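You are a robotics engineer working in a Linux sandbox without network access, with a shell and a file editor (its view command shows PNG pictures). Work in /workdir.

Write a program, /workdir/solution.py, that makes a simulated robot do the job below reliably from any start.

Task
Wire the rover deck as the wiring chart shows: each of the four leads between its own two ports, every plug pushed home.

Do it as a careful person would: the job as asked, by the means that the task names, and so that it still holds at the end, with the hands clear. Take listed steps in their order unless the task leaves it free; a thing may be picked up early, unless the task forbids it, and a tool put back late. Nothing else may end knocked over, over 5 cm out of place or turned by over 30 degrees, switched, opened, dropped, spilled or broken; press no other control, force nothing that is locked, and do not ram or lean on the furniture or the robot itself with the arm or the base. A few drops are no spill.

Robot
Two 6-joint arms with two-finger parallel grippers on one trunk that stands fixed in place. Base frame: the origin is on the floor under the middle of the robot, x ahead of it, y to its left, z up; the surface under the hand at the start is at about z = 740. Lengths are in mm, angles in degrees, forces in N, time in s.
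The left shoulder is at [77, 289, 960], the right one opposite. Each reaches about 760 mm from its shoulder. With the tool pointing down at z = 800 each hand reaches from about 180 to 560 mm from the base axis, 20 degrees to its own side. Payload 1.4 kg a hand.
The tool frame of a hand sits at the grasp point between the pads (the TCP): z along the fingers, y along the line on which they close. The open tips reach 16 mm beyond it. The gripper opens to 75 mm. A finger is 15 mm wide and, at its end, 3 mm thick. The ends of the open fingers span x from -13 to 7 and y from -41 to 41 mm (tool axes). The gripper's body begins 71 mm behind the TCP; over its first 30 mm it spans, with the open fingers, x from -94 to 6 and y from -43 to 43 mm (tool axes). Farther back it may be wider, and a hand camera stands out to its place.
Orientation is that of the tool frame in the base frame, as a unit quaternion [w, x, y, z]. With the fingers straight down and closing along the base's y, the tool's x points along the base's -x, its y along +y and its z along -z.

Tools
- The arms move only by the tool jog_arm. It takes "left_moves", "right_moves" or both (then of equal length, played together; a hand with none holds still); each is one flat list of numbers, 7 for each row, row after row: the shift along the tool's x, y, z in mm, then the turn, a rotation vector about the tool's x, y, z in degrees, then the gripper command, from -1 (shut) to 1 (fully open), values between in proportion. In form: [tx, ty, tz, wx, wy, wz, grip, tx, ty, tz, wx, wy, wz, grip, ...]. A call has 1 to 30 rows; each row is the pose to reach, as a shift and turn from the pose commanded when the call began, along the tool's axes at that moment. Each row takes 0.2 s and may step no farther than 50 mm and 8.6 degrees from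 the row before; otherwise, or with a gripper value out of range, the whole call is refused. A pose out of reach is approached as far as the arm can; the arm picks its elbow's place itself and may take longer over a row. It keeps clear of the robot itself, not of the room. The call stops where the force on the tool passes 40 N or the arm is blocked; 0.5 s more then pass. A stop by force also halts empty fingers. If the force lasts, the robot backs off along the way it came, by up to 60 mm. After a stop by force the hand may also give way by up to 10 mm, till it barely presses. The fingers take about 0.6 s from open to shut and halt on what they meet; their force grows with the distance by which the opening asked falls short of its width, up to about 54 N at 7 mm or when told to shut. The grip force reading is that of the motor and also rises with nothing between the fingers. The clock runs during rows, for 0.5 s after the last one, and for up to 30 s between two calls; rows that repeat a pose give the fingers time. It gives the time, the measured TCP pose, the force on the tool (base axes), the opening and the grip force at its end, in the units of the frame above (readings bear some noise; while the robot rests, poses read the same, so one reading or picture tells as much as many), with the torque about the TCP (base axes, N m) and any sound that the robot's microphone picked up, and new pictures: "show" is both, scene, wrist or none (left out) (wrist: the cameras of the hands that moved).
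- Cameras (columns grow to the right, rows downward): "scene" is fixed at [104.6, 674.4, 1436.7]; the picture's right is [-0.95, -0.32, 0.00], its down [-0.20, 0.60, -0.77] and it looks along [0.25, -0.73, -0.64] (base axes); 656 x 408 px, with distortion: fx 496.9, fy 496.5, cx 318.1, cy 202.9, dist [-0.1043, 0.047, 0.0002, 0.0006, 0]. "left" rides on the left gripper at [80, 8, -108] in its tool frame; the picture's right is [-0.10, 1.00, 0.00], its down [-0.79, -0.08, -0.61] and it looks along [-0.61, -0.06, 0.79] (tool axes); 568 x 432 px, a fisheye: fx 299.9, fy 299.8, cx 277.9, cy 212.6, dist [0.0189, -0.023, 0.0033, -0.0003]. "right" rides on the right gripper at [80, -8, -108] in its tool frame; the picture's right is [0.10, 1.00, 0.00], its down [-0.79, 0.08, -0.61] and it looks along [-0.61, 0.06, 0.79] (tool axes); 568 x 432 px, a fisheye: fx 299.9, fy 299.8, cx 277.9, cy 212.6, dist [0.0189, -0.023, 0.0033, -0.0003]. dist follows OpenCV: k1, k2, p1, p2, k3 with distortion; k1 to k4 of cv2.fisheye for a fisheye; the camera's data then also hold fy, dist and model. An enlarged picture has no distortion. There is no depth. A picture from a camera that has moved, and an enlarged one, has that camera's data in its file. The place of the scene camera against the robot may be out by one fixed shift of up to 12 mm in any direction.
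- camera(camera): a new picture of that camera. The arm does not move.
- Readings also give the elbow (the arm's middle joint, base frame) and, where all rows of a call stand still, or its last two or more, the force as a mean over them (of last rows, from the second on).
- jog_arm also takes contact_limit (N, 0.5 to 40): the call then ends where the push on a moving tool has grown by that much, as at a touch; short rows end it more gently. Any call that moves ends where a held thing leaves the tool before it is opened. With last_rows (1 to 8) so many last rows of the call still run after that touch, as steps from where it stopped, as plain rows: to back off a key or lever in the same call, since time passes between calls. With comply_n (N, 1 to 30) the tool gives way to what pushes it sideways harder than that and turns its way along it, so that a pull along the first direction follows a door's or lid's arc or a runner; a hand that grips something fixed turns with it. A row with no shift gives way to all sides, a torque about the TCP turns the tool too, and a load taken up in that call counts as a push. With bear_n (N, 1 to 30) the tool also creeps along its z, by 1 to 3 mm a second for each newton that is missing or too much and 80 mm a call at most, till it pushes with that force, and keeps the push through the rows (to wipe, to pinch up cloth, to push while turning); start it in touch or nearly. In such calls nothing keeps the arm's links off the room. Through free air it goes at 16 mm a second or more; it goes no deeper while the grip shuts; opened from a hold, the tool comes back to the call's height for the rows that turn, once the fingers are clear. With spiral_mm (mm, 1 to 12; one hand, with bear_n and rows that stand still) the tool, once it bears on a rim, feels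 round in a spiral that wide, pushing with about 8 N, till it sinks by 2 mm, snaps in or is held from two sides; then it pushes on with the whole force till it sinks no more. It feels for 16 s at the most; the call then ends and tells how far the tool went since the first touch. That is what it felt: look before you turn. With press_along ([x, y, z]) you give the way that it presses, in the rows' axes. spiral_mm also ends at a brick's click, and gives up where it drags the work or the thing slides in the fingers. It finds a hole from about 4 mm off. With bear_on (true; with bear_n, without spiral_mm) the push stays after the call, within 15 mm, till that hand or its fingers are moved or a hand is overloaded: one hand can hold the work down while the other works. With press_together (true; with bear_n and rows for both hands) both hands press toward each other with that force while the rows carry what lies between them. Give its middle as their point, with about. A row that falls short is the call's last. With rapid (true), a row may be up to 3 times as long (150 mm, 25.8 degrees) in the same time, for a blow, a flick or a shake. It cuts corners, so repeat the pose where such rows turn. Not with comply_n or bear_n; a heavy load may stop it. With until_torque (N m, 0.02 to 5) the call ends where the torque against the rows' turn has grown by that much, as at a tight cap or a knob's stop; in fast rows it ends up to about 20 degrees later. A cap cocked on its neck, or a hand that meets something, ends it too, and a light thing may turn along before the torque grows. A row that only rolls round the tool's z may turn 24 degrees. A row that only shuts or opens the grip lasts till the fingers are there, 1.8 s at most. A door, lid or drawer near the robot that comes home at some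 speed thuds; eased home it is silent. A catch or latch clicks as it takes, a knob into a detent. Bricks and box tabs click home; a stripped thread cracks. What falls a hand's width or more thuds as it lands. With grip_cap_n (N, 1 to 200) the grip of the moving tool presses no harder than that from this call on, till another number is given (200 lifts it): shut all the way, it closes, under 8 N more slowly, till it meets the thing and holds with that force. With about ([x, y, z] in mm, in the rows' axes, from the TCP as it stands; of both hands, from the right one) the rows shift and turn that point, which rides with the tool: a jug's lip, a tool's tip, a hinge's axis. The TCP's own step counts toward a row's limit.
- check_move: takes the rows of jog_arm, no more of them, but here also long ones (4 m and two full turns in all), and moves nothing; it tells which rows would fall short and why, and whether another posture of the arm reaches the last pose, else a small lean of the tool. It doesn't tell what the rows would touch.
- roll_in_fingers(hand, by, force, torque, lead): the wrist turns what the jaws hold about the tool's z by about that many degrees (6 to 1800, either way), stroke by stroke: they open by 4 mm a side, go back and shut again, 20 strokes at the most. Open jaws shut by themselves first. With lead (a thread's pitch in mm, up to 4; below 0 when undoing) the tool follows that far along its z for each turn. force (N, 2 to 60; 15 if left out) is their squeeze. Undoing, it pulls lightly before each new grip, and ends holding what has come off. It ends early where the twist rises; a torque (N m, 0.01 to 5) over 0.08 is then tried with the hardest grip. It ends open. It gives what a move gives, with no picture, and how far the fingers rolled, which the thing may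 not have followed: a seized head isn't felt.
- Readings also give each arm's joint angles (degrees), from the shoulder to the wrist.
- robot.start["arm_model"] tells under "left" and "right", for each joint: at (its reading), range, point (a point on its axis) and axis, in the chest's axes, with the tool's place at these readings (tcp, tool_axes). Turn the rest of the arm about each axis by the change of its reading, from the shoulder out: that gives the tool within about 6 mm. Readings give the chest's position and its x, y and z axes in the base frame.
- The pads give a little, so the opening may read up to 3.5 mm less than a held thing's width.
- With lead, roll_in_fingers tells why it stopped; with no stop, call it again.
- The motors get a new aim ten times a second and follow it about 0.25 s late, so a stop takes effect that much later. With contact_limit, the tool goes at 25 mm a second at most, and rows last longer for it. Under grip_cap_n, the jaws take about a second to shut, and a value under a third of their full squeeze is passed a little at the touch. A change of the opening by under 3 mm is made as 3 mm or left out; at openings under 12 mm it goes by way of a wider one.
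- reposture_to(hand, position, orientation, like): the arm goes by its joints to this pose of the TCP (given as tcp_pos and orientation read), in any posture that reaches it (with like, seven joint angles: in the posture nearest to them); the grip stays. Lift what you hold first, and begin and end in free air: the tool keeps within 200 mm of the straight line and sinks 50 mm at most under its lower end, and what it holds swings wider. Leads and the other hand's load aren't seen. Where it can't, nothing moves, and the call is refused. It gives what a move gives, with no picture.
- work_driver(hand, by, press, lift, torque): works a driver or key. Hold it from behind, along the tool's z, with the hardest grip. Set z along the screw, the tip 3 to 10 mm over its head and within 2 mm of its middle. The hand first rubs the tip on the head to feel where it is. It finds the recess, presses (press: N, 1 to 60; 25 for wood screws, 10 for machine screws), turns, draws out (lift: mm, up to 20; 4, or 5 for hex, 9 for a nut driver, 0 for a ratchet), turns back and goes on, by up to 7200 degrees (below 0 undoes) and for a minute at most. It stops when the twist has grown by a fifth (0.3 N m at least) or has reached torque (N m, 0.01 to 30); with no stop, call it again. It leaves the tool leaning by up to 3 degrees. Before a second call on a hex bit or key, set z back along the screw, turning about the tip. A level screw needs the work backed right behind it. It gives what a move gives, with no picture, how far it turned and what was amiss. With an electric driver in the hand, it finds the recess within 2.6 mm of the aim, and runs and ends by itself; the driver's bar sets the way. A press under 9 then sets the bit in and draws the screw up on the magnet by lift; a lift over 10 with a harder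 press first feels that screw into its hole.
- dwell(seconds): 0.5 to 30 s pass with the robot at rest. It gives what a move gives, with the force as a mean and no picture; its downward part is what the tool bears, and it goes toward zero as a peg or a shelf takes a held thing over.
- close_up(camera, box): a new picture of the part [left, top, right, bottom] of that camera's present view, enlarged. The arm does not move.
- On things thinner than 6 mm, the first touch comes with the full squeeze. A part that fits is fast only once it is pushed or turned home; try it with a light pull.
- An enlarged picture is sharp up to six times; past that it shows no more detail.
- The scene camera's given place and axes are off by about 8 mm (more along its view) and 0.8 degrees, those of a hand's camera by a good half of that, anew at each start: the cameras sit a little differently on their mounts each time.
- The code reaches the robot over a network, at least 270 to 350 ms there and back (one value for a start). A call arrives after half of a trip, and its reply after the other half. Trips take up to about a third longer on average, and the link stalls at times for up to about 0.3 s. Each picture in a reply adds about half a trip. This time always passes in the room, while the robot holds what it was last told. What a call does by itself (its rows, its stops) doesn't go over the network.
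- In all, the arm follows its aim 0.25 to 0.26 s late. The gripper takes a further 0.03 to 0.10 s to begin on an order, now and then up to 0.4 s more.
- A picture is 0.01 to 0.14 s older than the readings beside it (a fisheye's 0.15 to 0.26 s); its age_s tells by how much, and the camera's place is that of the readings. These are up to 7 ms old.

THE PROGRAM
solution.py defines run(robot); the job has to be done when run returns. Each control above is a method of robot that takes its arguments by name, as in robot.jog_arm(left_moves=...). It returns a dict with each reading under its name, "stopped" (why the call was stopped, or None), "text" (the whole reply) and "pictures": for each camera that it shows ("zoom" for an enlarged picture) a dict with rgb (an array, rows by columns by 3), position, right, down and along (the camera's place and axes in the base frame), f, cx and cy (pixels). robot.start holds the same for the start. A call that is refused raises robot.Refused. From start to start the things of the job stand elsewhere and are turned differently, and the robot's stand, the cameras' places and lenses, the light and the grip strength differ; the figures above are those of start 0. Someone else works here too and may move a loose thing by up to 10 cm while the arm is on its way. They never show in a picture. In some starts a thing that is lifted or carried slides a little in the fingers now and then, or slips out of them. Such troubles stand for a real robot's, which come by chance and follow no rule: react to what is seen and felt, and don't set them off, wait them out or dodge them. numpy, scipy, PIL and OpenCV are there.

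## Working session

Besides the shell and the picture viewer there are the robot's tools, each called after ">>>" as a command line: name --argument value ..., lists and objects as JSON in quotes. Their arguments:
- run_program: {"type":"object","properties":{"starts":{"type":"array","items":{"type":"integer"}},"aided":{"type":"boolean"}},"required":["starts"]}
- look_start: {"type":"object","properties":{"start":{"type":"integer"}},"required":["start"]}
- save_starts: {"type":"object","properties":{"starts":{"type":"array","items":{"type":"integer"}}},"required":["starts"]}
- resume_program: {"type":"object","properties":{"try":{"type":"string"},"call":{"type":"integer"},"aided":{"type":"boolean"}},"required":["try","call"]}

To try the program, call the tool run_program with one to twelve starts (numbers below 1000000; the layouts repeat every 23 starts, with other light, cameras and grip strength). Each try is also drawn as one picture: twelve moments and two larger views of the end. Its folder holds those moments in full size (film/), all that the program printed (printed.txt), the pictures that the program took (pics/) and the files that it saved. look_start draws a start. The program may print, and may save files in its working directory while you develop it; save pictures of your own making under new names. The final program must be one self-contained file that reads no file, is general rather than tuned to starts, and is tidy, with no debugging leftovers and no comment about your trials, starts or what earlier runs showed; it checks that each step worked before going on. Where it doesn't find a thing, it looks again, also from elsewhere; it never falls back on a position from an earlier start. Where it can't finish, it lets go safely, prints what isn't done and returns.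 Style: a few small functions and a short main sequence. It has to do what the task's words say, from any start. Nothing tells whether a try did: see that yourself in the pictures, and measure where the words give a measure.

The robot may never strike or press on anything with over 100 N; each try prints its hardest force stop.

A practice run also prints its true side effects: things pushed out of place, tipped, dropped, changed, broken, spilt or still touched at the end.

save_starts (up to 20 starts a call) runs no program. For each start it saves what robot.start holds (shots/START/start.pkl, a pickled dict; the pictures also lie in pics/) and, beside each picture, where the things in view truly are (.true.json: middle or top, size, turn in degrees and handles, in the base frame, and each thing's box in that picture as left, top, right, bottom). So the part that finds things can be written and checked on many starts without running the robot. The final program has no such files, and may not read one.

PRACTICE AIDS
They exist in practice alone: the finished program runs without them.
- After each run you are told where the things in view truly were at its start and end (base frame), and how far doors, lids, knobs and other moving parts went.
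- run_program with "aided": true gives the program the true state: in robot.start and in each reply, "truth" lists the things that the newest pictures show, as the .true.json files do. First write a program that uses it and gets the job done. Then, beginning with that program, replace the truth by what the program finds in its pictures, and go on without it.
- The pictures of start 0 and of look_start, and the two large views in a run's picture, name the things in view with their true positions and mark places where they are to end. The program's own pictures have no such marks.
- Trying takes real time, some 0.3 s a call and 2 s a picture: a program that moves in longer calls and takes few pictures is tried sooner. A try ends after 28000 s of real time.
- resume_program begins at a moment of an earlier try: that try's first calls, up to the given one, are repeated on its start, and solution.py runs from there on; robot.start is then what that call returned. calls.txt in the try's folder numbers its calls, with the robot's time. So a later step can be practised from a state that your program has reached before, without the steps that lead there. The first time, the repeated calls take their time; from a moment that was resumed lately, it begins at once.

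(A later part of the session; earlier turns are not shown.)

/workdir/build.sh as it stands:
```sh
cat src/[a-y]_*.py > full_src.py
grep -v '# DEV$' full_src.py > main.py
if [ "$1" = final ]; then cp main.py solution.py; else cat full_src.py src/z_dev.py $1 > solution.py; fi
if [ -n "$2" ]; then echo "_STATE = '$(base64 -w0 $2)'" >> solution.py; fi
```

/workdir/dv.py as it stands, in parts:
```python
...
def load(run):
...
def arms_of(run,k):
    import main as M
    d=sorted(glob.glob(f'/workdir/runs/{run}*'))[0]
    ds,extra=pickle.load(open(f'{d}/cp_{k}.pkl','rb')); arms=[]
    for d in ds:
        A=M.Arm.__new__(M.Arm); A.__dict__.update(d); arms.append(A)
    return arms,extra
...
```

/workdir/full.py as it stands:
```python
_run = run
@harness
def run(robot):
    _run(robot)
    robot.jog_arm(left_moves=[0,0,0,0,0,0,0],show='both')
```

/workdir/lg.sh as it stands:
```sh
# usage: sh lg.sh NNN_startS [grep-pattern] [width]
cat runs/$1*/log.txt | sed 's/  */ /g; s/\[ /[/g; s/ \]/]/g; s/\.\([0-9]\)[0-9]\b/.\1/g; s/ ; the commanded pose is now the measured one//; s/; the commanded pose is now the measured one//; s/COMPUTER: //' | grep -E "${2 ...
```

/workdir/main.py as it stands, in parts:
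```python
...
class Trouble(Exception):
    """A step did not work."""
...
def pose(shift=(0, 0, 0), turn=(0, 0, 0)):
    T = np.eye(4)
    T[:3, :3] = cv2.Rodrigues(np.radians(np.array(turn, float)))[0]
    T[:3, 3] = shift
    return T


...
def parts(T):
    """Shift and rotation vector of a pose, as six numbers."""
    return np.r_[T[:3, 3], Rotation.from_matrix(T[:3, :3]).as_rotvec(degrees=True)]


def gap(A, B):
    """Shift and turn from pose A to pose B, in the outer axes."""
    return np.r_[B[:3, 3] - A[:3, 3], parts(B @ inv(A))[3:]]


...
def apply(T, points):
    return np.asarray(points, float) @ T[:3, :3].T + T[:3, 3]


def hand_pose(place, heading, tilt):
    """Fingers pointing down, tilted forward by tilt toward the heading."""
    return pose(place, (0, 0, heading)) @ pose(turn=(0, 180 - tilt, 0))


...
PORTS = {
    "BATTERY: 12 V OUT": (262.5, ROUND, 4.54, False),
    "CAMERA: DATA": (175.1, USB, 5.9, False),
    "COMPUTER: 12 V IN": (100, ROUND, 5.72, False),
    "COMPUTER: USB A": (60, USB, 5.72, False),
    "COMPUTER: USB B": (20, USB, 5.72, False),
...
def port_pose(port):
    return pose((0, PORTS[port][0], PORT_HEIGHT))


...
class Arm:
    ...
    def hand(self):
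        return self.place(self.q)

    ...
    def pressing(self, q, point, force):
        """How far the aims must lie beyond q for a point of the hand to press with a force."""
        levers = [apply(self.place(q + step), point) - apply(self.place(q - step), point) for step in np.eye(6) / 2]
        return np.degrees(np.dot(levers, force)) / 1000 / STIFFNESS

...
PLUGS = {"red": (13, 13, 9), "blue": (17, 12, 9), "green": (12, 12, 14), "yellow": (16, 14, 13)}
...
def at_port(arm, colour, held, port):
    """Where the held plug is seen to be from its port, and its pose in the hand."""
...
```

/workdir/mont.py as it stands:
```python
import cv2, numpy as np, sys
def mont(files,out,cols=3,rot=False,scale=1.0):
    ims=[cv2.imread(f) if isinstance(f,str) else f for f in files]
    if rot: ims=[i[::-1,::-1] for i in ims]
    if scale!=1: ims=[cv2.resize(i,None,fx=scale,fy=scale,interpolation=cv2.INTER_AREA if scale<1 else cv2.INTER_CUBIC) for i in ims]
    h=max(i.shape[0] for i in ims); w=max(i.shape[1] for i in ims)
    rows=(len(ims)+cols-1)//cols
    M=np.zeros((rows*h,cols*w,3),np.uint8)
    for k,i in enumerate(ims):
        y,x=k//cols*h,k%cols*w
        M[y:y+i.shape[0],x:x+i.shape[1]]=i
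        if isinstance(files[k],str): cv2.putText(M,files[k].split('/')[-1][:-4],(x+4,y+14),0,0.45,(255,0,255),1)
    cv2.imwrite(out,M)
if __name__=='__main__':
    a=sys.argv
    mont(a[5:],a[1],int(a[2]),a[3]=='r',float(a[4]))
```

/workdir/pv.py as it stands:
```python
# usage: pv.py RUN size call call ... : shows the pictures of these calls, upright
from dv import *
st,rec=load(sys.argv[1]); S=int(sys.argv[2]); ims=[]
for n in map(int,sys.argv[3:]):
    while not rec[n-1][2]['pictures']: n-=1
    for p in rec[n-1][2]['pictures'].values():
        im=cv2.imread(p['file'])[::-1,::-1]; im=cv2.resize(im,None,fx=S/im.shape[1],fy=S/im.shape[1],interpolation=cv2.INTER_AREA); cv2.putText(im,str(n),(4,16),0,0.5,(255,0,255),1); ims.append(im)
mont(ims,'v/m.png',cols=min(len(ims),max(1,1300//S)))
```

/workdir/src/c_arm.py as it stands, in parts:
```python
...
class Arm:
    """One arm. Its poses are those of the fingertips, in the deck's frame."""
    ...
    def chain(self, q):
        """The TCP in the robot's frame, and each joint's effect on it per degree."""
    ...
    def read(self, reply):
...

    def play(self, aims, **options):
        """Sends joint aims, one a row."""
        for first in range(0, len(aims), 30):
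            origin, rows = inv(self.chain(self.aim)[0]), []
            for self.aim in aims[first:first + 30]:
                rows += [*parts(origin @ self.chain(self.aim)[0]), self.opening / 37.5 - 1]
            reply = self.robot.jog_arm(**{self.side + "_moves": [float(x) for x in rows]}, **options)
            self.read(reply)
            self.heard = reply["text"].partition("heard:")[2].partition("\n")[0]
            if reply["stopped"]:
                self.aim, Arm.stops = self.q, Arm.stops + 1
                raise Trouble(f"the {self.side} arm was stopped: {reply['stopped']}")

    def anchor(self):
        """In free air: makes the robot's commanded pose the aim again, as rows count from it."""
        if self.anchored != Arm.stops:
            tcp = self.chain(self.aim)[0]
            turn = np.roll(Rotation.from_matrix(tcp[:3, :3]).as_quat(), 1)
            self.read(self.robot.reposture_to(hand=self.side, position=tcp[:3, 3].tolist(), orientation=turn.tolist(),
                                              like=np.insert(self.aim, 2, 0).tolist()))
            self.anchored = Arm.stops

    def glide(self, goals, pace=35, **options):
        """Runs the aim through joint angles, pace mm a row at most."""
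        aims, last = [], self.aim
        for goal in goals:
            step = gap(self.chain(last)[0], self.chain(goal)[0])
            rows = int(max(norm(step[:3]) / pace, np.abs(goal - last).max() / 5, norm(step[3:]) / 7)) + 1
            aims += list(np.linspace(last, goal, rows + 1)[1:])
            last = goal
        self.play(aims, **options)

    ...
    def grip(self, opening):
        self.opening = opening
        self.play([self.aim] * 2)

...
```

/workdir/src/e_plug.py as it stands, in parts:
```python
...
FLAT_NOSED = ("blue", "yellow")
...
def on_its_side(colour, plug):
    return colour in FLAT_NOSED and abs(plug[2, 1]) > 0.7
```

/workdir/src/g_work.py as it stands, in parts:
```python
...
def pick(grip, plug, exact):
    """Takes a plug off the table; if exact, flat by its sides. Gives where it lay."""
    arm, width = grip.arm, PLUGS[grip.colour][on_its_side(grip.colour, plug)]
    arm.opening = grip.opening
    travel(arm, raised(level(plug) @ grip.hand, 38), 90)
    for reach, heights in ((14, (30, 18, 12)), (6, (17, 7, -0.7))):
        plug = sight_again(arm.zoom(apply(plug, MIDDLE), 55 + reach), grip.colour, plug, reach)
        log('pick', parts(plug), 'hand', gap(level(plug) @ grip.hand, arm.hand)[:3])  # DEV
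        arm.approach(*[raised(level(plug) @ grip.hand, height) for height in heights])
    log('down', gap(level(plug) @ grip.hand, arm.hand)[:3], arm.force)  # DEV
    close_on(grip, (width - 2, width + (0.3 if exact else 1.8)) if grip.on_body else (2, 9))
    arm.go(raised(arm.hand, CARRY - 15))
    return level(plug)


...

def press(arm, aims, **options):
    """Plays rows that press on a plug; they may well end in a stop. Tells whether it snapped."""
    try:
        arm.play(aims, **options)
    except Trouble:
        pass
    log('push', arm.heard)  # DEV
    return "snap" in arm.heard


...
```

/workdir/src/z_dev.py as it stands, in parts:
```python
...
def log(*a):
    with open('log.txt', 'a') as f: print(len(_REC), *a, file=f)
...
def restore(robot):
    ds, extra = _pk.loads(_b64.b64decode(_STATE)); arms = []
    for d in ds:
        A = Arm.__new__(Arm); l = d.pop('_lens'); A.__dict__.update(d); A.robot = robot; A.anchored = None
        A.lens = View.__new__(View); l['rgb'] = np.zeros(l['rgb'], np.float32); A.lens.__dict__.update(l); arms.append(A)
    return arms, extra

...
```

```bash
cd /workdir && python3 - <<'EOF'
p='src/c_arm.py'; s=open(p).read()
old=s[s.index('    def play(self, aims, **options):'):s.index('    def anchor(self):')]
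new='''    def play(self, goals, rapid=False):
        """Sends joint aims, one a row, or more rows where a step is too long for one."""
        aims, self.heard = [self.aim], ""
        for goal in goals:
            step = gap(self.chain(aims[-1])[0], self.chain(goal)[0]) / (3 if rapid else 1)
            aims += list(np.linspace(aims[-1], goal, int(max(norm(step[:3]) / 46, norm(step[3:]) / 8.2)) + 2)[1:])
        for first in range(1, len(aims), 30):
            origin, rows = inv(self.chain(self.aim)[0]), []
            for self.aim in aims[first:first + 30]:
                rows += [*parts(origin @ self.chain(self.aim)[0]), self.opening / 37.5 - 1]
            reply = self.robot.jog_arm(**{self.side + "_moves": [float(x) for x in rows]}, rapid=rapid)
            self.read(reply)
            self.heard += reply["text"].partition("heard:")[2].partition("\\n")[0]
            if reply["stopped"]:
                self.aim, Arm.stops = self.q, Arm.stops + 1
                raise Trouble(f"the {self.side} arm was stopped: {reply['stopped']}")

'''
s=s.replace(old,new)
s=s.replace("def glide(self, goals, pace=35, **options):","def glide(self, goals, pace=35):").replace("self.play(aims, **options)","self.play(aims)")
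open(p,'w').write(s)
p='src/g_work.py'; s=open(p).read()
s=s.replace("PLUGS[grip.colour][on_its_side(grip.colour, plug)]","PLUGS[grip.colour][1 if on_its_side(grip.colour, plug) else 0]")
s=s.replace("def press(arm, aims, **options):","def press(arm, aims, rapid=False):").replace("arm.play(aims, **options)","arm.play(aims, rapid)")
open(p,'w').write(s)
p='src/e_plug.py'; s=open(p).read()
s=s.replace("return colour in FLAT_NOSED and abs(plug[2, 1]) > 0.7","return colour in FLAT_NOSED and abs(float(plug[2, 1])) > 0.7")
open(p,'w').write(s)
EOF
sh build.sh full.py; python3 -c "import solution"
```

```text
(no output)
```

>>> run_program --starts '[4,7,9,10]'

```text
start 4: the program ran to its end; ended at 869 s after 400 calls; force stops 0; side effects: none; picture: runs/025_start4/film.png
truly, at the start (base frame, mm): red deck lead middle [322.0, 87.0, 743.0]; red plug middle [282.0, -17.0, 746.0], turned 171.0 degrees; red plug middle [327.0, -24.0, 746.0], turned 171.0 degrees; blue deck lead middle [369.0, 180.0, 743.0]; blue plug middle [385.0, 69.0, 746.0], turned -162.0 degrees; blue plug middle [428.0, 85.0, 746.0], turned -160.0 degrees; green deck lead middle [456.0, -276.0, 743.0]; green plug middle [382.0, -189.0, 746.0], turned 28.0 degrees; green plug middle [423.0, -167.0, 746.0], turned 28.0 degrees; yellow deck lead middle [316.0, -301.0, 743.0]; yellow plug middle [259.0, -192.0, 747.0], turned 17.0 degrees; yellow plug middle [303.0, -179.0, 747.0], turned 17.0 degrees
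truly, at the end (base frame, mm): red deck lead middle [365.0, 130.0, 759.0]; red plug middle [466.0, 50.0, 776.0], turned -89.0 degrees; red plug middle [466.0, 212.0, 776.0], turned -89.0 degrees; blue deck lead middle [365.0, 56.0, 759.0]; blue plug middle [466.0, -30.0, 776.0], turned -91.0 degrees; blue plug middle [466.0, 125.0, 776.0], turned -89.0 degrees; green deck lead middle [363.0, -151.0, 764.0]; green plug middle [468.0, -70.0, 776.0], turned -91.0 degrees; green plug middle [468.0, -222.0, 776.0], turned -90.0 degrees; yellow deck lead middle [302.0, -304.0, 743.0]; yellow plug middle [259.0, -192.0, 747.0], turned 17.0 degrees; yellow plug middle [302.0, -178.0, 747.0], turned 3.0 degrees; gps receiver middle [410.0, 470.0, 748.0], turned -90.0 degrees; teal mailer right inner wall middle [374.0, 567.0, 741.0], turned to 0.0 degrees (shut 90.0, open 0.0); teal mailer right wall top middle [374.0, 599.0, 741.0], turned to 0.0 degrees (shut 90.0, open 0.0); teal mailer right front ear middle [291.0, 641.0, 741.0], turned to -0.0 degrees (shut 90.0, open 0.0)
truly, parts that move: teal mailer right inner wall turns from 90 (shut) to 0 (open) degrees: 0 at the start, 0 to 0 on the way, 0 at the end; teal mailer right wall top turns from 90 (shut) to 0 (open) degrees: 0 at the start, 0 to 0 on the way, 0 at the end; teal mailer right front ear turns from 90 (shut) to 0 (open) degrees: -0 at the start, -0 to -0 on the way, -0 at the end
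Trying again: the yellow plug is not where it was
Trying again: the yellow plug is not where it was
Trying again: the yellow plug is not where it was
Trying again: the yellow plug is not where it was
Trying again: the yellow plug is not where it was

start 7: the program ran to its end; ended at 809 s after 392 calls; force stops 0; side effects: none; picture: runs/025_start7/film.png
truly, at the start (base frame, mm): red deck lead middle [238.0, 107.0, 742.0]; red plug middle [275.0, 2.0, 746.0], turned -148.0 degrees; red plug middle [314.0, 26.0, 746.0], turned -148.0 degrees; blue deck lead middle [390.0, 119.0, 743.0]; blue plug middle [408.0, 8.0, 746.0], turned -159.0 degrees; blue plug middle [451.0, 25.0, 746.0], turned -159.0 degrees; green deck lead middle [402.0, -199.0, 744.0]; green plug middle [413.0, -85.0, 746.0], turned -19.0 degrees; green plug middle [459.0, -99.0, 746.0], turned -17.0 degrees; yellow deck lead middle [358.0, -169.0, 743.0]; yellow plug middle [291.0, -68.0, 747.0], turned 20.0 degrees; yellow plug middle [331.0, -47.0, 747.0], turned 20.0 degrees
truly, at the end (base frame, mm): red deck lead middle [364.0, 130.0, 759.0]; red plug middle [466.0, 50.0, 776.0], turned -89.0 degrees; red plug middle [466.0, 212.0, 776.0], turned -89.0 degrees; blue deck lead middle [377.0, 46.0, 760.0]; blue plug middle [466.0, 124.0, 776.0], turned -88.0 degrees; blue plug middle [466.0, -30.0, 776.0], turned -91.0 degrees; green deck lead middle [405.0, -187.0, 767.0]; green plug middle [468.0, -222.0, 776.0], turned -90.0 degrees; green plug middle [468.0, -70.0, 776.0], turned -89.0 degrees; yellow deck lead middle [384.0, -209.0, 767.0]; yellow plug middle [468.0, -110.0, 776.0], turned -90.0 degrees; yellow plug middle [468.0, -309.0, 776.0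], turned -91.0 degrees; gps receiver middle [410.0, 470.0, 748.0], turned -90.0 degrees; teal mailer right inner wall middle [373.0, 567.0, 741.0], turned to 0.0 degrees (shut 90.0, open 0.0); teal mailer right wall top middle [373.0, 599.0, 741.0], turned to 0.0 degrees (shut 90.0, open 0.0); teal mailer right front ear middle [291.0, 641.0, 741.0], turned to -0.0 degrees (shut 90.0, open 0.0)
truly, parts that move: teal mailer right inner wall turns from 90 (shut) to 0 (open) degrees: 0 at the start, 0 to 0 on the way, 0 at the end; teal mailer right wall top turns from 90 (shut) to 0 (open) degrees: 0 at the start, 0 to 0 on the way, 0 at the end; teal mailer right front ear turns from 90 (shut) to 0 (open) degrees: -0 at the start, -0 to -0 on the way, -0 at the end

start 9: the program ran to its end; ended at 883 s after 434 calls; force stops 1, the hardest at 44 N; side effects: none; picture: runs/025_start9/film.png
truly, at the start (base frame, mm): red deck lead middle [325.0, 275.0, 743.0]; red plug middle [265.0, 180.0, 746.0], turned 160.0 degrees; red plug middle [308.0, 164.0, 746.0], turned 160.0 degrees; blue deck lead middle [411.0, 345.0, 743.0]; blue plug middle [401.0, 234.0, 746.0], turned -173.0 degrees; blue plug middle [447.0, 239.0, 746.0], turned -173.0 degrees; green deck lead middle [476.0, -2.0, 743.0]; green plug middle [394.0, 77.0, 746.0], turned 34.0 degrees; green plug middle [432.0, 103.0, 746.0], turned 34.0 degrees; yellow deck lead middle [253.0, -135.0, 743.0]; yellow plug middle [290.0, -18.0, 747.0], turned -28.0 degrees; yellow plug middle [330.0, -40.0, 747.0], turned -28.0 degrees; wiring chart middle [726.0, 168.0, 873.0], turned -86.0 degrees
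truly, at the end (base frame, mm): red deck lead middle [364.0, 280.0, 759.0]; red plug middle [466.0, 200.0, 776.0], turned -90.0 degrees; red plug middle [465.0, 361.0, 776.0], turned -88.0 degrees; blue deck lead middle [380.0, 199.0, 759.0]; blue plug middle [466.0, 275.0, 776.0], turned -89.0 degrees; blue plug middle [466.0, 121.0, 776.0], turned -90.0 degrees; green deck lead middle [376.0, 6.0, 759.0]; green plug middle [468.0, -72.0, 776.0], turned -91.0 degrees; green plug middle [468.0, 80.0, 776.0], turned -91.0 degrees; yellow deck lead middle [358.0, -61.0, 758.0]; yellow plug middle [468.0, 40.0, 776.0], turned -89.0 degrees; yellow plug middle [468.0, -160.0, 776.0], turned -91.0 degrees; gps receiver middle [410.0, 620.0, 748.0], turned -90.0 degrees; teal mailer right inner wall middle [373.0, 717.0, 741.0], turned to 0.0 degrees (shut 90.0, open 0.0)
truly, parts that move: teal mailer right inner wall turns from 90 (shut) to 0 (open) degrees: 0 at the start, 0 to 0 on the way, 0 at the end; teal mailer right wall top turns from 90 (shut) to 0 (open) degrees: 0 at the start, 0 to 0 on the way, 0 at the end; teal mailer right outer wall turns from 90 (shut) to 0 (open) degrees: -0 at the start, -0 to -0 on the way, -0 at the end

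start 10: the program ran to its end; ended at 1095 s after 508 calls; force stops 0; side effects: none; picture: runs/025_start10/film.png
truly, at the start (base frame, mm): red deck lead middle [359.0, 195.0, 743.0]; red plug middle [306.0, 97.0, 746.0], turned 163.0 degrees; red plug middle [350.0, 84.0, 746.0], turned 163.0 degrees; blue deck lead middle [440.0, 148.0, 743.0]; blue plug middle [438.0, 37.0, 746.0], turned -169.0 degrees; blue plug middle [483.0, 46.0, 746.0], turned -169.0 degrees; green deck lead middle [440.0, -289.0, 743.0]; green plug middle [455.0, -174.0, 746.0], turned -18.0 degrees; green plug middle [498.0, -192.0, 746.0], turned -22.0 degrees; yellow deck lead middle [400.0, -189.0, 743.0]; yellow plug middle [414.0, -68.0, 747.0], turned -15.0 degrees; yellow plug middle [458.0, -81.0, 747.0], turned -18.0 degrees
truly, at the end (base frame, mm): red deck lead middle [547.0, 165.0, 767.0]; red plug middle [386.0, 158.0, 746.0], turned -169.0 degrees; red plug middle [708.0, 232.0, 746.0], turned 147.0 degrees; blue deck lead middle [414.0, 46.0, 759.0]; blue plug middle [516.0, -30.0, 776.0], turned -91.0 degrees; blue plug middle [516.0, 125.0, 776.0], turned -88.0 degrees; green deck lead middle [413.0, -151.0, 765.0]; green plug middle [518.0, -70.0, 776.0], turned -90.0 degrees; green plug middle [518.0, -222.0, 776.0], turned -90.0 degrees; yellow deck lead middle [426.0, -209.0, 758.0]; yellow plug middle [518.0, -310.0, 776.0], turned -92.0 degrees; yellow plug middle [518.0, -110.0, 776.0], turned -90.0 degrees; gps receiver middle [460.0, 470.0, 748.0], turned -90.0 degrees; teal mailer right inner wall middle [424.0, 567.0, 741.0], turned to 0.0 degrees (shut 90.0, open 0.0); teal mailer right wall top middle [424.0, 599.0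, 741.0], turned to 0.0 degrees (shut 90.0, open 0.0); teal mailer right front ear middle [341.0, 641.0, 741.0], turned to -0.0 degrees (shut 90.0, open 0.0)
truly, parts that move: teal mailer right inner wall turns from 90 (shut) to 0 (open) degrees: 0 at the start, 0 to 0 on the way, 0 at the end; teal mailer right wall top turns from 90 (shut) to 0 (open) degrees: 0 at the start, 0 to 0 on the way, 0 at the end; teal mailer right front ear turns from 90 (shut) to 0 (open) degrees: -0 at the start, -0 to -0 on the way, -0 at the end; teal mailer right outer wall turns from 90 (shut) to 0 (open) degrees: -0 at the start, -0 to -0 on the way, -0 at the end
Trying again: the right arm was stopped: stopped in row 3 (right hand): the held thing left the tool; the commanded pose is now the measured one
Trying again: the right arm was stopped: stopped in row 4 (right hand): the held thing left the tool; the commanded pose is now the measured one
Trying again: the right arm can't reach that far
Trying again: the right arm can't reach that far
Trying again: the right arm can't reach that far
```

```bash
cd /workdir && sh lg.sh 025_start10 'JOB|push|inspect|TROUBLE|real|RESEAT|REPLY.*stop|width|cand' 120 | tail -62
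```

```text
116 JOB blue CAMERA: DATA [-41.7 81.1 1.8 -78.5] left 21 35 [0. 147. 0.] None
123 width 16.1
134 push snap
139 inspect CAMERA: DATA 1.0 [-0.0 0.1 -0.1 0.3 1.3 -0.1]
144 JOB blue USB B [-92.2 87.6 -0.1 -68.6] left 21 35 [0. 147. 0.] None
151 width 16.1
161 push 
163 push snap
169 inspect USB B 1.0 [0.7 -0.2 -0.0 -0.0 -1.3 -0.3]
179 JOB yellow SCANNER: NET [-69.2 -20.4 0.1 71.8] right 45 16 [0. 160. 0.] [-151.3 -11.4 0. 75.]
186 width 6.9
199 JOB yellow SCANNER: NET [-115.2 -5.0 -0.1 75.0] right 21 26 [0. 147. 0.] None
205 width 15.4
206 REPLY stopped in row 3 (right hand): the held thing left the tool []
211 inspect SCANNER: NET 0.0 [0. 0. 0. 0. 0. 0.]
211 TROUBLE the right arm was stopped: stopped in row 3 (right hand): the held thing left the tool
221 JOB yellow SCANNER: NET [-109.8 -2.5 0.3 75.1] right 21 34 [0. 147. 0.] None
228 width 15.2
239 push 
241 REPLY stopped in row 7 (right hand): the arm was blocked ['heard: snap']
241 push snap
247 inspect SCANNER: NET 0.9 [0.0 0.2 -0.4 1.3 3.5 0.1]
252 JOB yellow NET A [-159.3 -65.7 0.4 89.1] right 30 27 [0. 160. 0.] [-101.3 -86.4 0. 75.]
259 width 15.2
269 JOB yellow NET A [-103.3 -90.6 1.4 73.8] right 21 34 [0. 147. 0.] None
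275 width 15.4
278 REPLY stopped in row 4 (right hand): the held thing left the tool []
283 inspect NET A 0.0 [0. 0. 0. 0. 0. 0.]
283 TROUBLE the right arm was stopped: stopped in row 4 (right hand): the held thing left the tool
288 JOB yellow NET A [-98.5 -90.6 1.0 72.6] right 21 34 [0. 147. 0.] None
294 width 15.2
305 push 
307 REPLY stopped in row 7 (right hand): the arm was blocked ['heard: snap']
307 push snap
313 inspect NET A 1.0 [-0.1 0.0 -0.1 0.0 2.8 0.0]
321 JOB red BATTERY: 12 V OUT [-182.4 118.9 -0.0 -94.6] left 25 23 [0. 147. 0.] None
328 width 12.2
339 push 
341 REPLY stopped in row 7 (left hand): the arm was blocked []
341 push 
343 REPLY stopped in row 7 (left hand): the arm was blocked []
343 push 
345 REPLY stopped in row 7 (left hand): the arm was blocked []
345 push 
347 REPLY stopped in row 7 (left hand): the arm was blocked []
347 push 
349 push 
355 inspect BATTERY: 12 V OUT 0.0 [0. 0. 0. 0. 0. 0.]
361 JOB red BATTERY: 12 V OUT [-38.6 208.7 48.6 -167.4] left 9 24 [-177.2 0. 31.2] [-76.3 213.5 0. 75.]
368 width 12.0
402 JOB red BATTERY: 12 V OUT [-86.2 221.2 -5.8 120.0] left 19 24 [-177.2 0. 31.2] [-126.3 213.5 0. 75.]
408 width 12.2
421 candidate red [-145.3 190.4 6.] 166
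442 JOB red BATTERY: 12 V OUT [-146.7 218.3 -0.2 100.4] right 19 24 [0. 160. 0.] [-176.3 238.5 0. 75.]
444 TROUBLE the right arm can't reach that far
452 candidate red [-145.1 188.9 6.] 147
473 JOB red BATTERY: 12 V OUT [-146.8 218.1 -0.3 100.3] right 19 24 [0. 160. 0.] [-176.3 238.5 0. 75.]
475 TROUBLE the right arm can't reach that far
483 candidate red [-145.2 189.3 6.] 166
504 JOB red BATTERY: 12 V OUT [-147.0 218.1 -0.2 100.3] right 19 24 [0. 160. 0.] [-176.3 238.5 0. 75.]
506 TROUBLE the right arm can't reach that far
508 real time 1386.8029029369354 cpu 43.030881187 {'jog_arm': (299, 1072), 'close_up': (146, 196), 'camera': (52, 65), '
```

View /workdir/runs/025_start10/film.png

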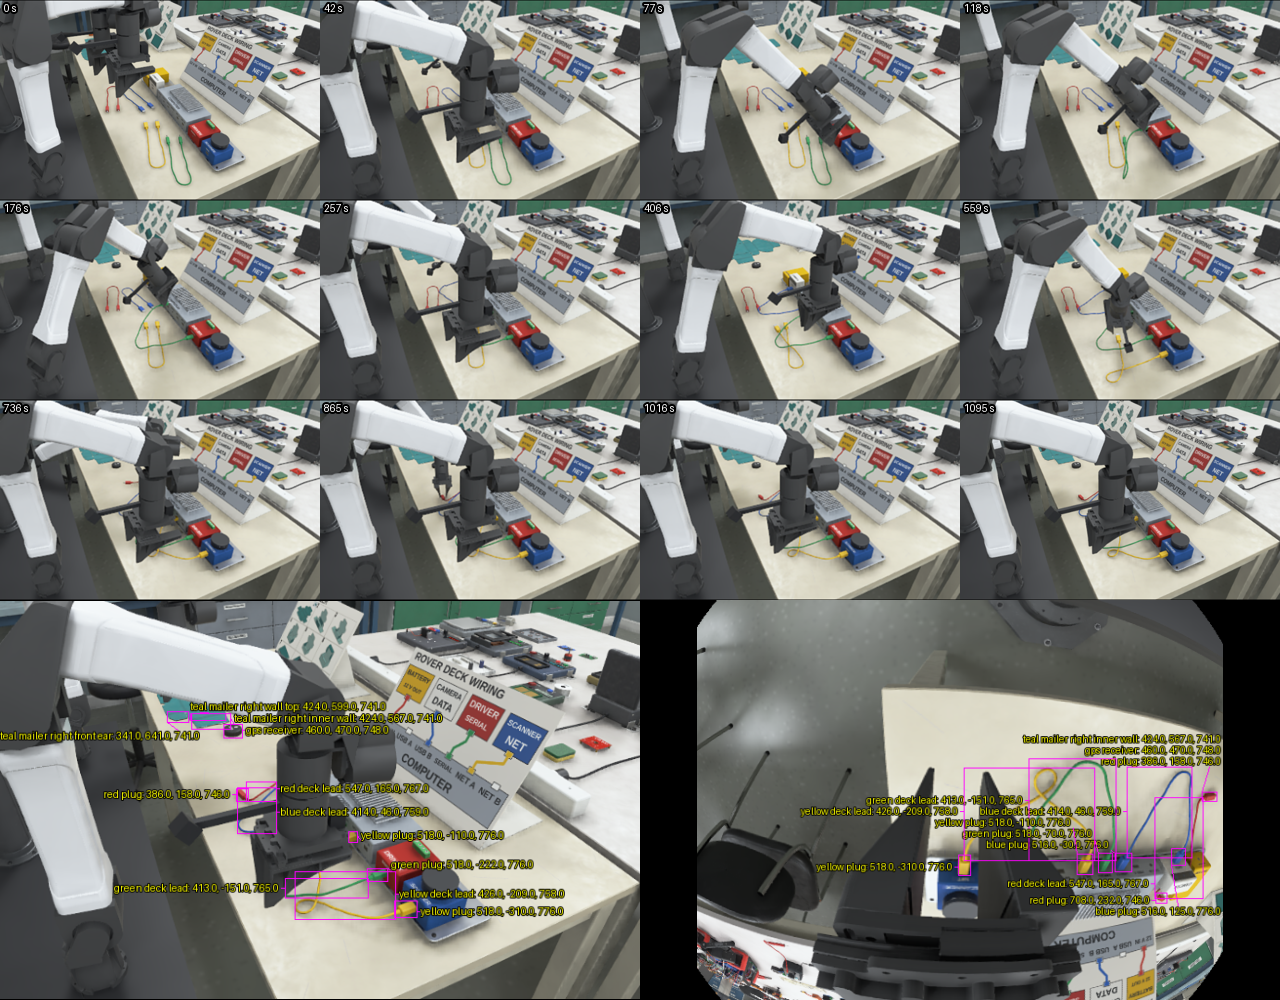

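```bash
cd /workdir && sh lg.sh 025_start10 . 140 | awk '$1>=321 && $1<=372' | grep -v ' reg '; python3 pv.py 025_start10 400 333 337 340 342 350 355 >/dev/null
```

```text
321 cover 191 0
321 JOB red BATTERY: 12 V OUT [-182.4 118.9 -0.0 -94.6] left 25 23 [0. 147. 0.] None
324 pick [-182.0 119.1 4.6 0.3 0. -94.1] hand [-2.3 1.5 41.0]
326 pick [-181.5 119.1 5.5 0.3 -0.3 -94.0] hand [-0.7 0.9 11.9]
327 down [4.7 -1.8 2.6] [0.3 -0.2 1.7]
328 width 12.2
330 held 0.6 [-24.5 0.0 -3.8 0.4 146.4 1.0] 12.0
332 held 0.6 [-24.7 0.1 -4.2 0.2 146.8 0.7] 12.2
335 held 0.7 [-24.3 0.0 -3.9 0.0 146.8 0.5] 12.0
335 at [-14.3 -0.1 -1.4 0.1 -0.0 -0.1] model [-16.3 -0.1 -0.4]
339 push 
340 held 0.6 [-24.1 0.1 -3.6 0.1 145.4 0.1] 12.0
340 at [-6.9 0.1 1.5 -0.1 2.6 -0.2] model [-8.3 0.1 1.6]
341 REPLY stopped in row 7 (left hand): the arm was blocked []
341 push 
342 held 0.6 [-24.2 0.1 -3.7 0.1 145.0 -0.2] 12.0
342 at [-6.7 0.1 1.4 -0.0 3.2 -0.1] model [-8.2 0.2 2.4]
343 REPLY stopped in row 7 (left hand): the arm was blocked []
343 push 
344 held 0.7 [-24.2 0.1 -3.8 0.3 144.3 -0.3] 12.0
344 at [-11.2 0.4 4.9 -0.4 4.8 -0.1] model [-13.5 0.9 4.1]
345 REPLY stopped in row 7 (left hand): the arm was blocked []
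345 push 
346 held 0.7 [-24.4 0.1 -4.1 0.2 144.1 -0.5] 12.2
346 at [-10.0 1.4 29.5 0.0 4.5 -0.4] model [-10.8 0.9 27.7]
347 REPLY stopped in row 7 (left hand): the arm was blocked []
347 push 
348 held 0.6 [-24.0 0.1 -3.8 0.2 143.7 -0.7] 12.0
348 at [-0.4 3.2 38.1 -0.1 2.8 0.2] model [-1.8 1.7 57.6]
349 push 
350 held 0.6 [-24.0 0.1 -3.8 0.3 144.0 -0.7] 12.0
350 at [15.2 5.5 44.9 0.1 -2.4 0.8] model [16.3 1.8 44.6]
355 inspect BATTERY: 12 V OUT 0.0 [0. 0. 0. 0. 0. 0.]
355 CHECKPOINT 11
361 cover 191 0
361 JOB red BATTERY: 12 V OUT [-38.6 208.7 48.6 -167.4] left 9 24 [-177.2 0. 31.2] [-76.3 213.5 0. 75.]
364 pick [-39.1 211.5 8.0 50.7 -13.2 -166.1] hand [-1.4 -3.6 36.6]
366 pick [-39.0 208.8 9.0 51.3 -12.9 -166.1] hand [-1.3 4.1 10.9]
367 down [-1.2 -0.0 2.3] [-3.6 1.2 3.6]
368 width 12.0
```

View /workdir/v/m.png

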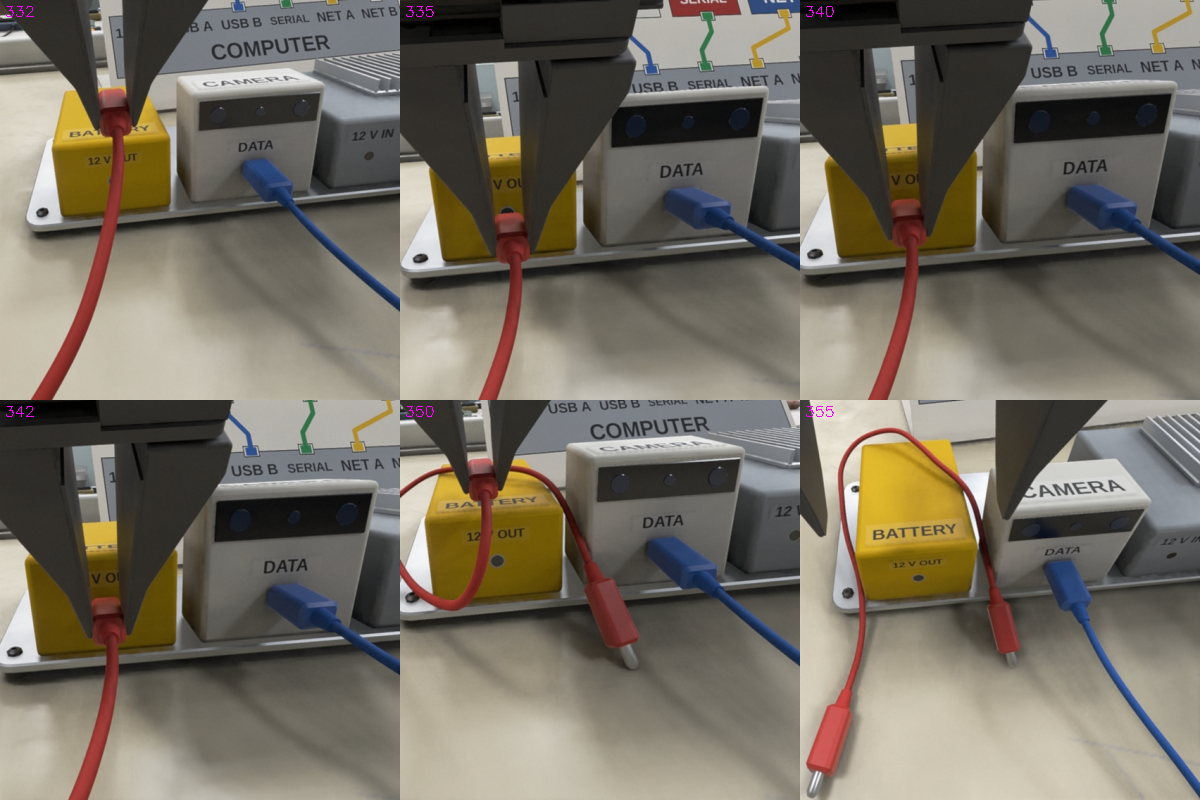

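```bash
cd /workdir && cat > ent.py <<'EOF'
import sys,re,glob
import numpy as np
def nums(s): return [float(x) for x in re.findall(r'-?\d+\.\d*',s)]
for d in sorted(sum([glob.glob(f'runs/{r}*') for r in sys.argv[1:]],[])):
    out=None;reg=0
    for l in open(d+'/log.txt'):
        w=l.split()
        if len(w)<2: continue
        if w[1]=='JOB':
            if out and '|' in out: print(out)
            out=d[-7:].replace('start','s').strip('_')+' '+w[0]+' '+w[2][0]+' '+' '.join(w[3:5]).replace('COMPUTER: ','')[:6]
        elif w[1]=='RESEAT': out+=' RESEAT'
        elif w[1]=='reg': reg=w[2]
        elif w[1]=='at':
            n=nums(l); out+=' |%s %.1f %.1f %.1f (%.1f %.1f)'%(reg,n[0],n[1],n[2],n[6],n[8])
        elif w[1]=='push' and 'snap' in l: out+=' S'
        elif w[1]=='inspect' and out and '|' in out and '=>' not in out[-12:]: out+=' => %.1f'%nums(l[l.index('['):])[0]
    if out and '|' in out: print(out)
EOF
python3 ent.py 025 | cut -c1-170
```

```text
s10 50 g DRIVER |8 -20.2 1.6 0.9 (-19.8 0.1) S |6 0.3 0.3 0.3 (-0.3 -0.4) => 0.1
s10 77 g SERIAL |20 -21.4 0.4 0.7 (-20.6 0.9) |15 -5.9 0.4 0.6 (-4.7 1.3) S |14 -1.9 0.4 0.6 (-0.7 1.6) |14 -1.3 0.4 0.7 (0.1 2.0) => 0.1
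s10 116 b CAMERA |11 -12.1 -0.4 0.5 (-14.3 0.9) S |8 -1.5 0.3 0.8 (-4.0 1.1) => -0.0
s10 144 b USB |20 -14.7 0.6 1.5 (-13.6 1.9) |18 -5.4 -0.0 0.8 (-4.7 1.4) S |16 -1.2 -0.1 0.9 (-0.9 2.0) => 0.7
s10 221 y SCANNE |9 -18.0 -0.2 1.8 (-19.1 1.1) |9 -3.3 0.1 -0.0 (-4.0 -0.5) S |8 0.9 0.2 0.0 (0.0 -0.1) => 0.0
s10 288 y NET |12 -19.3 -1.3 0.3 (-19.1 -0.4) |13 -4.9 -0.1 0.5 (-4.6 0.6) S |14 -0.7 0.1 0.4 (0.1 0.5) => -0.1
s10 321 r BATTER |6 -14.4 -0.1 -1.4 (-16.4 -0.4) |6 -6.9 0.1 1.5 (-8.4 1.6) |6 -6.7 0.2 1.4 (-8.2 2.4) |6 -11.3 0.5 5.0 (-13.5 4.1) |5 -10.1 1.4 29.5 (-10.9 27.7) |12 -0.
s4 62 b CAMERA |10 -14.8 -0.6 0.3 (-15.2 0.3) |7 -2.3 0.2 0.6 (-2.9 0.3) S |6 -0.5 0.1 0.6 (-1.6 0.5) => -0.1
s4 94 b USB |22 -12.7 0.9 3.2 (-14.3 2.1) |20 -5.5 -0.1 0.6 (-6.5 -0.6) S |20 -0.9 -0.2 0.5 (-2.9 -1.1) => 0.2
s4 170 g DRIVER |9 -19.2 -1.0 0.0 (-19.8 0.2) S |7 -1.8 -0.1 0.6 (-1.0 0.6) |7 -1.2 -0.2 0.7 (-0.7 0.7) => -0.1
s4 200 g SERIAL |19 -19.2 -0.4 1.0 (-18.9 0.9) |18 -5.4 -0.0 0.4 (-5.0 0.3) |18 -4.8 -0.0 0.4 (-4.5 0.7) S |17 -0.8 0.1 0.5 (-0.0 1.2) => -0.1
s4 246 r BATTER |6 -15.4 0.5 -0.2 (-16.2 0.6) S |6 -0.8 -0.4 0.6 (-1.7 1.1) => -0.2
s4 275 r 12 |9 -14.9 0.9 -0.0 (-15.7 0.5) |9 -5.7 -1.1 0.8 (-5.8 1.6) S |8 -0.9 -1.1 0.8 (-2.0 1.4) => 0.0
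s7 100 b CAMERA |11 -13.2 0.4 -0.5 (-15.4 1.0) |10 -6.7 -0.2 1.2 (-8.5 1.6) |11 -6.9 0.0 1.3 (-8.4 2.2) S |8 -1.5 0.1 0.9 (-3.2 2.1) => -0.1
s7 135 b USB |21 -15.3 0.2 1.0 (-14.6 1.7) |18 -4.5 -0.6 1.1 (-3.5 1.6) S |19 -1.1 -0.6 0.9 (-0.2 1.5) => 0.3
s7 169 g DRIVER |8 -21.5 -0.7 -0.4 (-20.3 -0.4) |6 -4.3 0.5 0.5 (-4.2 0.4) S |5 0.2 0.3 0.3 (-0.7 0.7) => 0.1
s7 199 g SERIAL |17 -21.4 -0.2 1.1 (-20.6 1.0) |13 -2.4 0.3 0.3 (-1.4 0.5) S |13 -0.8 0.2 0.3 (-0.3 0.5) => -0.1
s7 230 y SCANNE |9 -16.8 -0.6 0.5 (-17.9 0.6) |9 -2.7 0.4 -0.2 (-3.5 -0.4) S |9 1.0 0.4 -0.1 (0.3 0.1) => 0.2
s7 263 y NET |11 -19.4 -0.6 2.5 (-19.9 1.9) S |13 0.0 -0.1 0.2 (-0.0 -0.1) => 0.1
s7 314 r BATTER |6 -14.2 1.5 -2.3 (-15.9 0.9) |6 -7.5 -0.7 1.1 (-8.8 2.7) S |6 -2.4 -0.6 1.0 (-3.9 3.1) |6 -3.0 -0.7 1.0 (-4.2 3.4) => -0.5
s7 349 r 12 |12 -14.3 1.6 0.3 (-15.1 1.5) S |12 -1.6 -0.8 1.1 (-3.2 1.4) |12 -1.5 -0.9 1.0 (-3.2 1.6) => -0.6
s9 149 b CAMERA |11 -15.1 1.0 -2.3 (-15.8 -0.8) |10 -5.7 0.0 0.9 (-6.4 1.9) S |9 -0.9 -0.0 0.7 (-2.0 1.8) => 0.0
s9 179 b USB |20 -15.8 -0.6 -1.0 (-15.6 -0.0) |18 -2.8 -0.5 0.4 (-2.3 1.4) S |19 0.0 -0.6 0.5 (0.9 2.0) => 0.2
s9 216 g DRIVER |8 -21.2 0.8 0.7 (-21.0 0.8) |6 -5.2 -0.2 0.4 (-5.2 0.3) |6 -4.3 -0.2 0.6 (-4.2 0.9) S |5 0.3 -0.2 0.5 (0.1 1.0) => 0.2
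s9 251 g SERIAL |15 -22.5 0.6 3.2 (-21.2 2.9) |11 -5.5 1.9 0.4 (-3.9 -0.2) S |10 -1.1 1.9 0.4 (0.3 -0.2) => -0.5
s9 285 y SCANNE |8 -17.4 1.5 0.3 (-18.2 -0.1) |9 -4.3 0.4 0.1 (-4.6 -0.1) |9 -5.5 0.7 0.3 (-5.8 0.2) S |9 0.9 0.9 0.0 (0.4 0.5) => 1.2
s9 317 y NET |13 -20.1 0.4 3.0 (-18.6 2.4) |10 -5.9 0.2 0.4 (-4.2 -0.1) |10 -5.7 0.3 0.4 (-3.8 0.7) |11 -8.8 0.2 0.9 (-6.5 0.9) |12 -6.8 0.3 0.7 (-4.3 1.2) S |13 -0.6 0.5
s9 355 r BATTER |6 -16.7 1.0 -0.7 (-16.9 0.3) |6 -7.1 -2.3 0.9 (-7.3 1.5) S |6 -4.4 -2.3 -2.5 (-5.2 -1.5) |6 -3.6 -2.2 -3.0 (-3.4 -1.7) => -0.5
s9 389 r 12 |12 -14.1 -0.2 0.9 (-14.7 1.9) S |10 -0.1 -0.3 0.4 (-1.2 1.0) => -0.0
```

```bash
cd /workdir && cat > tr.py <<'EOF'
# python3 tr.py RUN cp side port colour from to : model place of the nose tip after each call
import sys
from dv import *
from main import *
run,cp,side,port,colour,a,b=sys.argv[1:8]
st,rec=load(run); arms,_=arms_of(run,cp); A=arms[side=='r']
port=[p for p in PORTS if port in p][0]
held=inv(pose((-float(sys.argv[8]) if len(sys.argv)>8 else -20.3,0,1.8-PLUGS[colour][1]/2))@hand_pose((0,0,0),0,33))
for n in range(int(a),int(b)+1):
    name,kw,r,t=rec[n-1]
    if name!='jog_arm': continue
    A.read(r); P=inv(port_pose(port))@A.hand@held
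    print(n,len(kw[A.side+'_moves'])//7,'tip',apply(P,(PLUGS[colour][2],0,0)),parts(P)[3:],'F',A.force,A.q.round(1),(r['stopped'] or '')[:16])
EOF
python3 tr.py 025_start10 11 l BATT red 334 349 24.2; echo; python3 tr.py 025_start7 9 l BATT red 326 338; grep -n CHECK runs/025_start7/log.txt | tr '\n' ' '
```

```text
334 5 tip [-5.8  -0.04 -0.66] [ 0.89 -0.25 -0.1 ] F [-3.   0.7  0.8] [ 13.9  32.2 113.9   0.9  98.9  11.3] 
336 6 tip [-2.39  0.18  3.12] [ 0.4  -0.22  0.36] F [-3.6  0.   0.8] [ 13.6  32.1 112.8   2.   98.6  11.7] 
337 17 tip [-1.31  0.62  2.53] [ 0.58  1.59 -0.4 ] F [-3.9 -1.3  3.3] [ 13.3  33.  110.3   5.3  97.8  10.8] 
338 30 tip [4.02 1.18 3.9 ] [ 0.51  0.53 -0.08] F [-6.8 -0.5  3.9] [ 13.2  33.3 110.1   4.2  98.1  10.9] 
339 2 tip [2.09 0.34 2.27] [ 0.43  0.99 -0.22] F [-3.8 -0.5  5.7] [ 13.2  33.4 110.2   4.5  97.9  11. ] 
341 12 tip [2.12 0.5  3.17] [ 0.17  1.13 -0.17] F [-2.1  0.4 -5.6] [ 13.1  33.3 110.    4.9  97.6  11. ] stopped in row 7
343 14 tip [-3.27  1.04  4.98] [-0.26  1.83 -0.4 ] F [-5.3  1.2 -0.7] [ 12.9  32.4 110.7   5.7  96.9  10.9] stopped in row 7
345 14 tip [-1.7   1.33 28.35] [-0.29  1.66 -0.65] F [-10.8   0.6  11.1] [ 12.7  29.4 108.8  10.2  96.7  10.6] stopped in row 7
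347 14 tip [ 6.34  2.47 58.68] [-0.68 -2.17 -0.22] F [-5.6  1.7  3. ] [ 12.6  25.3 109.1  10.1  97.2  10.7] stopped in row 7
349 14 tip [24.68  2.65 45.84] [-0.06 -4.7   0.28] F [ 3.3 -0.4  0.5] [ 12.6  29.1 108.3   4.7  98.4  10.5] 

326 5 tip [-7.65  1.72 -2.01] [ 0.24 -3.82  1.82] F [-3.7  0.1  1.6] [ 16.2  24.9 129.7  -9.9 101.7  13.7] 
328 6 tip [-4.87  0.96  2.78] [ 0.32 -2.58  1.61] F [-2.1  0.7  0.8] [ 16.   24.7 127.4  -6.2 101.2  13.5] 
329 17 tip [-3.13  0.24 -0.26] [ 0.26 -0.9   1.02] F [-5.4 -0.4  3.2] [ 15.6  25.8 125.3  -3.7 100.3  13. ] 
330 30 tip [1.2  0.88 0.52] [ 0.13 -1.36  1.45] F [-8.2  1.   2. ] [ 15.4  26.2 124.7  -4.  100.4  13.2] 
331 2 tip [-0.41 -0.18 -0.36] [ 0.09 -1.11  1.2 ] F [-5.5  0.1  4. ] [ 15.6  26.2 124.8  -3.9 100.2  13.1] 
333 12 tip [4.43 0.35 0.06] [ 0.03 -1.61  1.42] F [ 1.4 -1.2 -4.5] [ 15.4  26.7 124.2  -4.2 100.3  13.1] stopped in row 7
335 12 tip [ 4.16 -0.09  0.38] [-0.6  -1.47  1.11] F [ 0.6 -0.9 -2.3] [ 15.   26.6 124.3  -4.2  99.4  12.9] stopped in row 7
337 2 tip [7.81 0.7  2.15] [-0.47 -2.66  1.49] F [ 1.9 -0.3  0.1] [ 15.1  26.5 124.6  -5.6 100.   13. ] 
338 3 tip [-3.45  2.76 50.73] [-0.41 -5.2   1.83] F [ 2.1  0.6 -1.3] [ 15.7  16.  126.8   0.2 101.2  13.4] 
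3:38 CHECKPOINT 0 10:61 CHECKPOINT 1 17:85 CHECKPOINT 2 46:127 CHECKPOINT 3 70:159 CHECKPOINT 4 94:194 CHECKPOINT 5 118:222 CHECKPOINT 6 142:256 CHECKPOINT 7 162:287 CHECKPOINT 8 169:306 CHECKPOINT 9 198:341 CHECKPOINT 10 222:372 CHECKPOINT 11 
```

```bash
cd /workdir && cat > x1.py <<'EOF'
@harness
def run(robot):
    arms, wired = restore(robot)
    A = arms[0]; A.read(robot.start); A.aim = A.q; A.opening = 0
    port = "BATTERY: 12 V OUT"
    held = inv(pose((-24.2, 0, -3.7)) @ hand_pose((0, 0, 0), 0, 35))
    def st(name):
        P = inv(port_pose(port)) @ A.hand @ held
        log(name, apply(P, (9, 0, 0)), parts(P)[3:], 'F', A.force, 'q', (A.q - q0).round(1), A.heard)
    q0 = A.q
    f, l, u = (A.pressing(A.q, apply(held, (9, 0, 0)), w) for w in np.eye(3))
    log('f', f, 'l', l, 'u', u); st('start')
    for name, d in (('fw', 4 * f), ('left', 4 * f + 3 * l), ('right', 4 * f - 3 * l), ('fw', 4 * f), ('down', 4 * f - 3 * u), ('fw', 4 * f), ('10', 10 * f), ('15', 15 * f), ('20', 20 * f), ('10', 10 * f), ('4', 4 * f)):
        press(A, [q0 + d] * 3); st(name)
    at_port(A, 'red', held, port)
    press(A, [q0 + k * f for k in (12, 18, 30, 42, 42, 30, 18, 12, 6, 3)], True); st('42')
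    at_port(A, 'red', held, port)
EOF
sh build.sh x1.py runs/025_start10/cp_11.pkl
```

```text
(no output)
```

>>> resume_program --try "runs/025_start10" --call 341

```text
start 10: the program ran to its end; ended at 726 s after 14 calls; force stops 0; side effects: rv red lead b is still touched; picture: runs/026_start10/film.png
truly, at the start (base frame, mm): red deck lead middle [359.0, 195.0, 743.0]; red plug middle [306.0, 97.0, 746.0], turned 163.0 degrees; red plug middle [350.0, 84.0, 746.0], turned 163.0 degrees; blue deck lead middle [440.0, 148.0, 743.0]; blue plug middle [438.0, 37.0, 746.0], turned -169.0 degrees; blue plug middle [483.0, 46.0, 746.0], turned -169.0 degrees; green deck lead middle [440.0, -289.0, 743.0]; green plug middle [455.0, -174.0, 746.0], turned -18.0 degrees; green plug middle [498.0, -192.0, 746.0], turned -22.0 degrees; yellow deck lead middle [400.0, -189.0, 743.0]; yellow plug middle [414.0, -68.0, 747.0], turned -15.0 degrees; yellow plug middle [458.0, -81.0, 747.0], turned -18.0 degrees
truly, at the end (base frame, mm): red deck lead middle [369.0, 225.0, 753.0]; red plug middle [305.0, 97.0, 746.0], turned 170.0 degrees; red plug middle [516.0, 212.0, 777.0], turned -90.0 degrees; blue deck lead middle [414.0, 47.0, 759.0]; blue plug middle [516.0, -30.0, 776.0], turned -91.0 degrees; blue plug middle [516.0, 125.0, 776.0], turned -88.0 degrees; green deck lead middle [413.0, -151.0, 765.0]; green plug middle [518.0, -70.0, 776.0], turned -90.0 degrees; green plug middle [518.0, -222.0, 776.0], turned -90.0 degrees; yellow deck lead middle [426.0, -209.0, 758.0]; yellow plug middle [518.0, -310.0, 776.0], turned -92.0 degrees; yellow plug middle [518.0, -110.0, 776.0], turned -90.0 degrees; gps receiver middle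 [460.0, 470.0, 748.0], turned -90.0 degrees; teal mailer right inner wall middle [424.0, 567.0, 741.0], turned to 0.0 degrees (shut 90.0, open 0.0); wiring chart middle [827.0, 0.0, 873.0], turned -85.0 degrees; teal mailer right wall top middle [424.0, 599.0, 741.0], turned to 0.0 degrees (shut 90.0, open 0.0)
truly, parts that move: teal mailer right inner wall turns from 90 (shut) to 0 (open) degrees: 0 at the start, 0 to 0 on the way, 0 at the end; teal mailer right wall top turns from 90 (shut) to 0 (open) degrees: 0 at the start, 0 to 0 on the way, 0 at the end; teal mailer right front ear turns from 90 (shut) to 0 (open) degrees: -0 at the start, -0 to -0 on the way, -0 at the end
```

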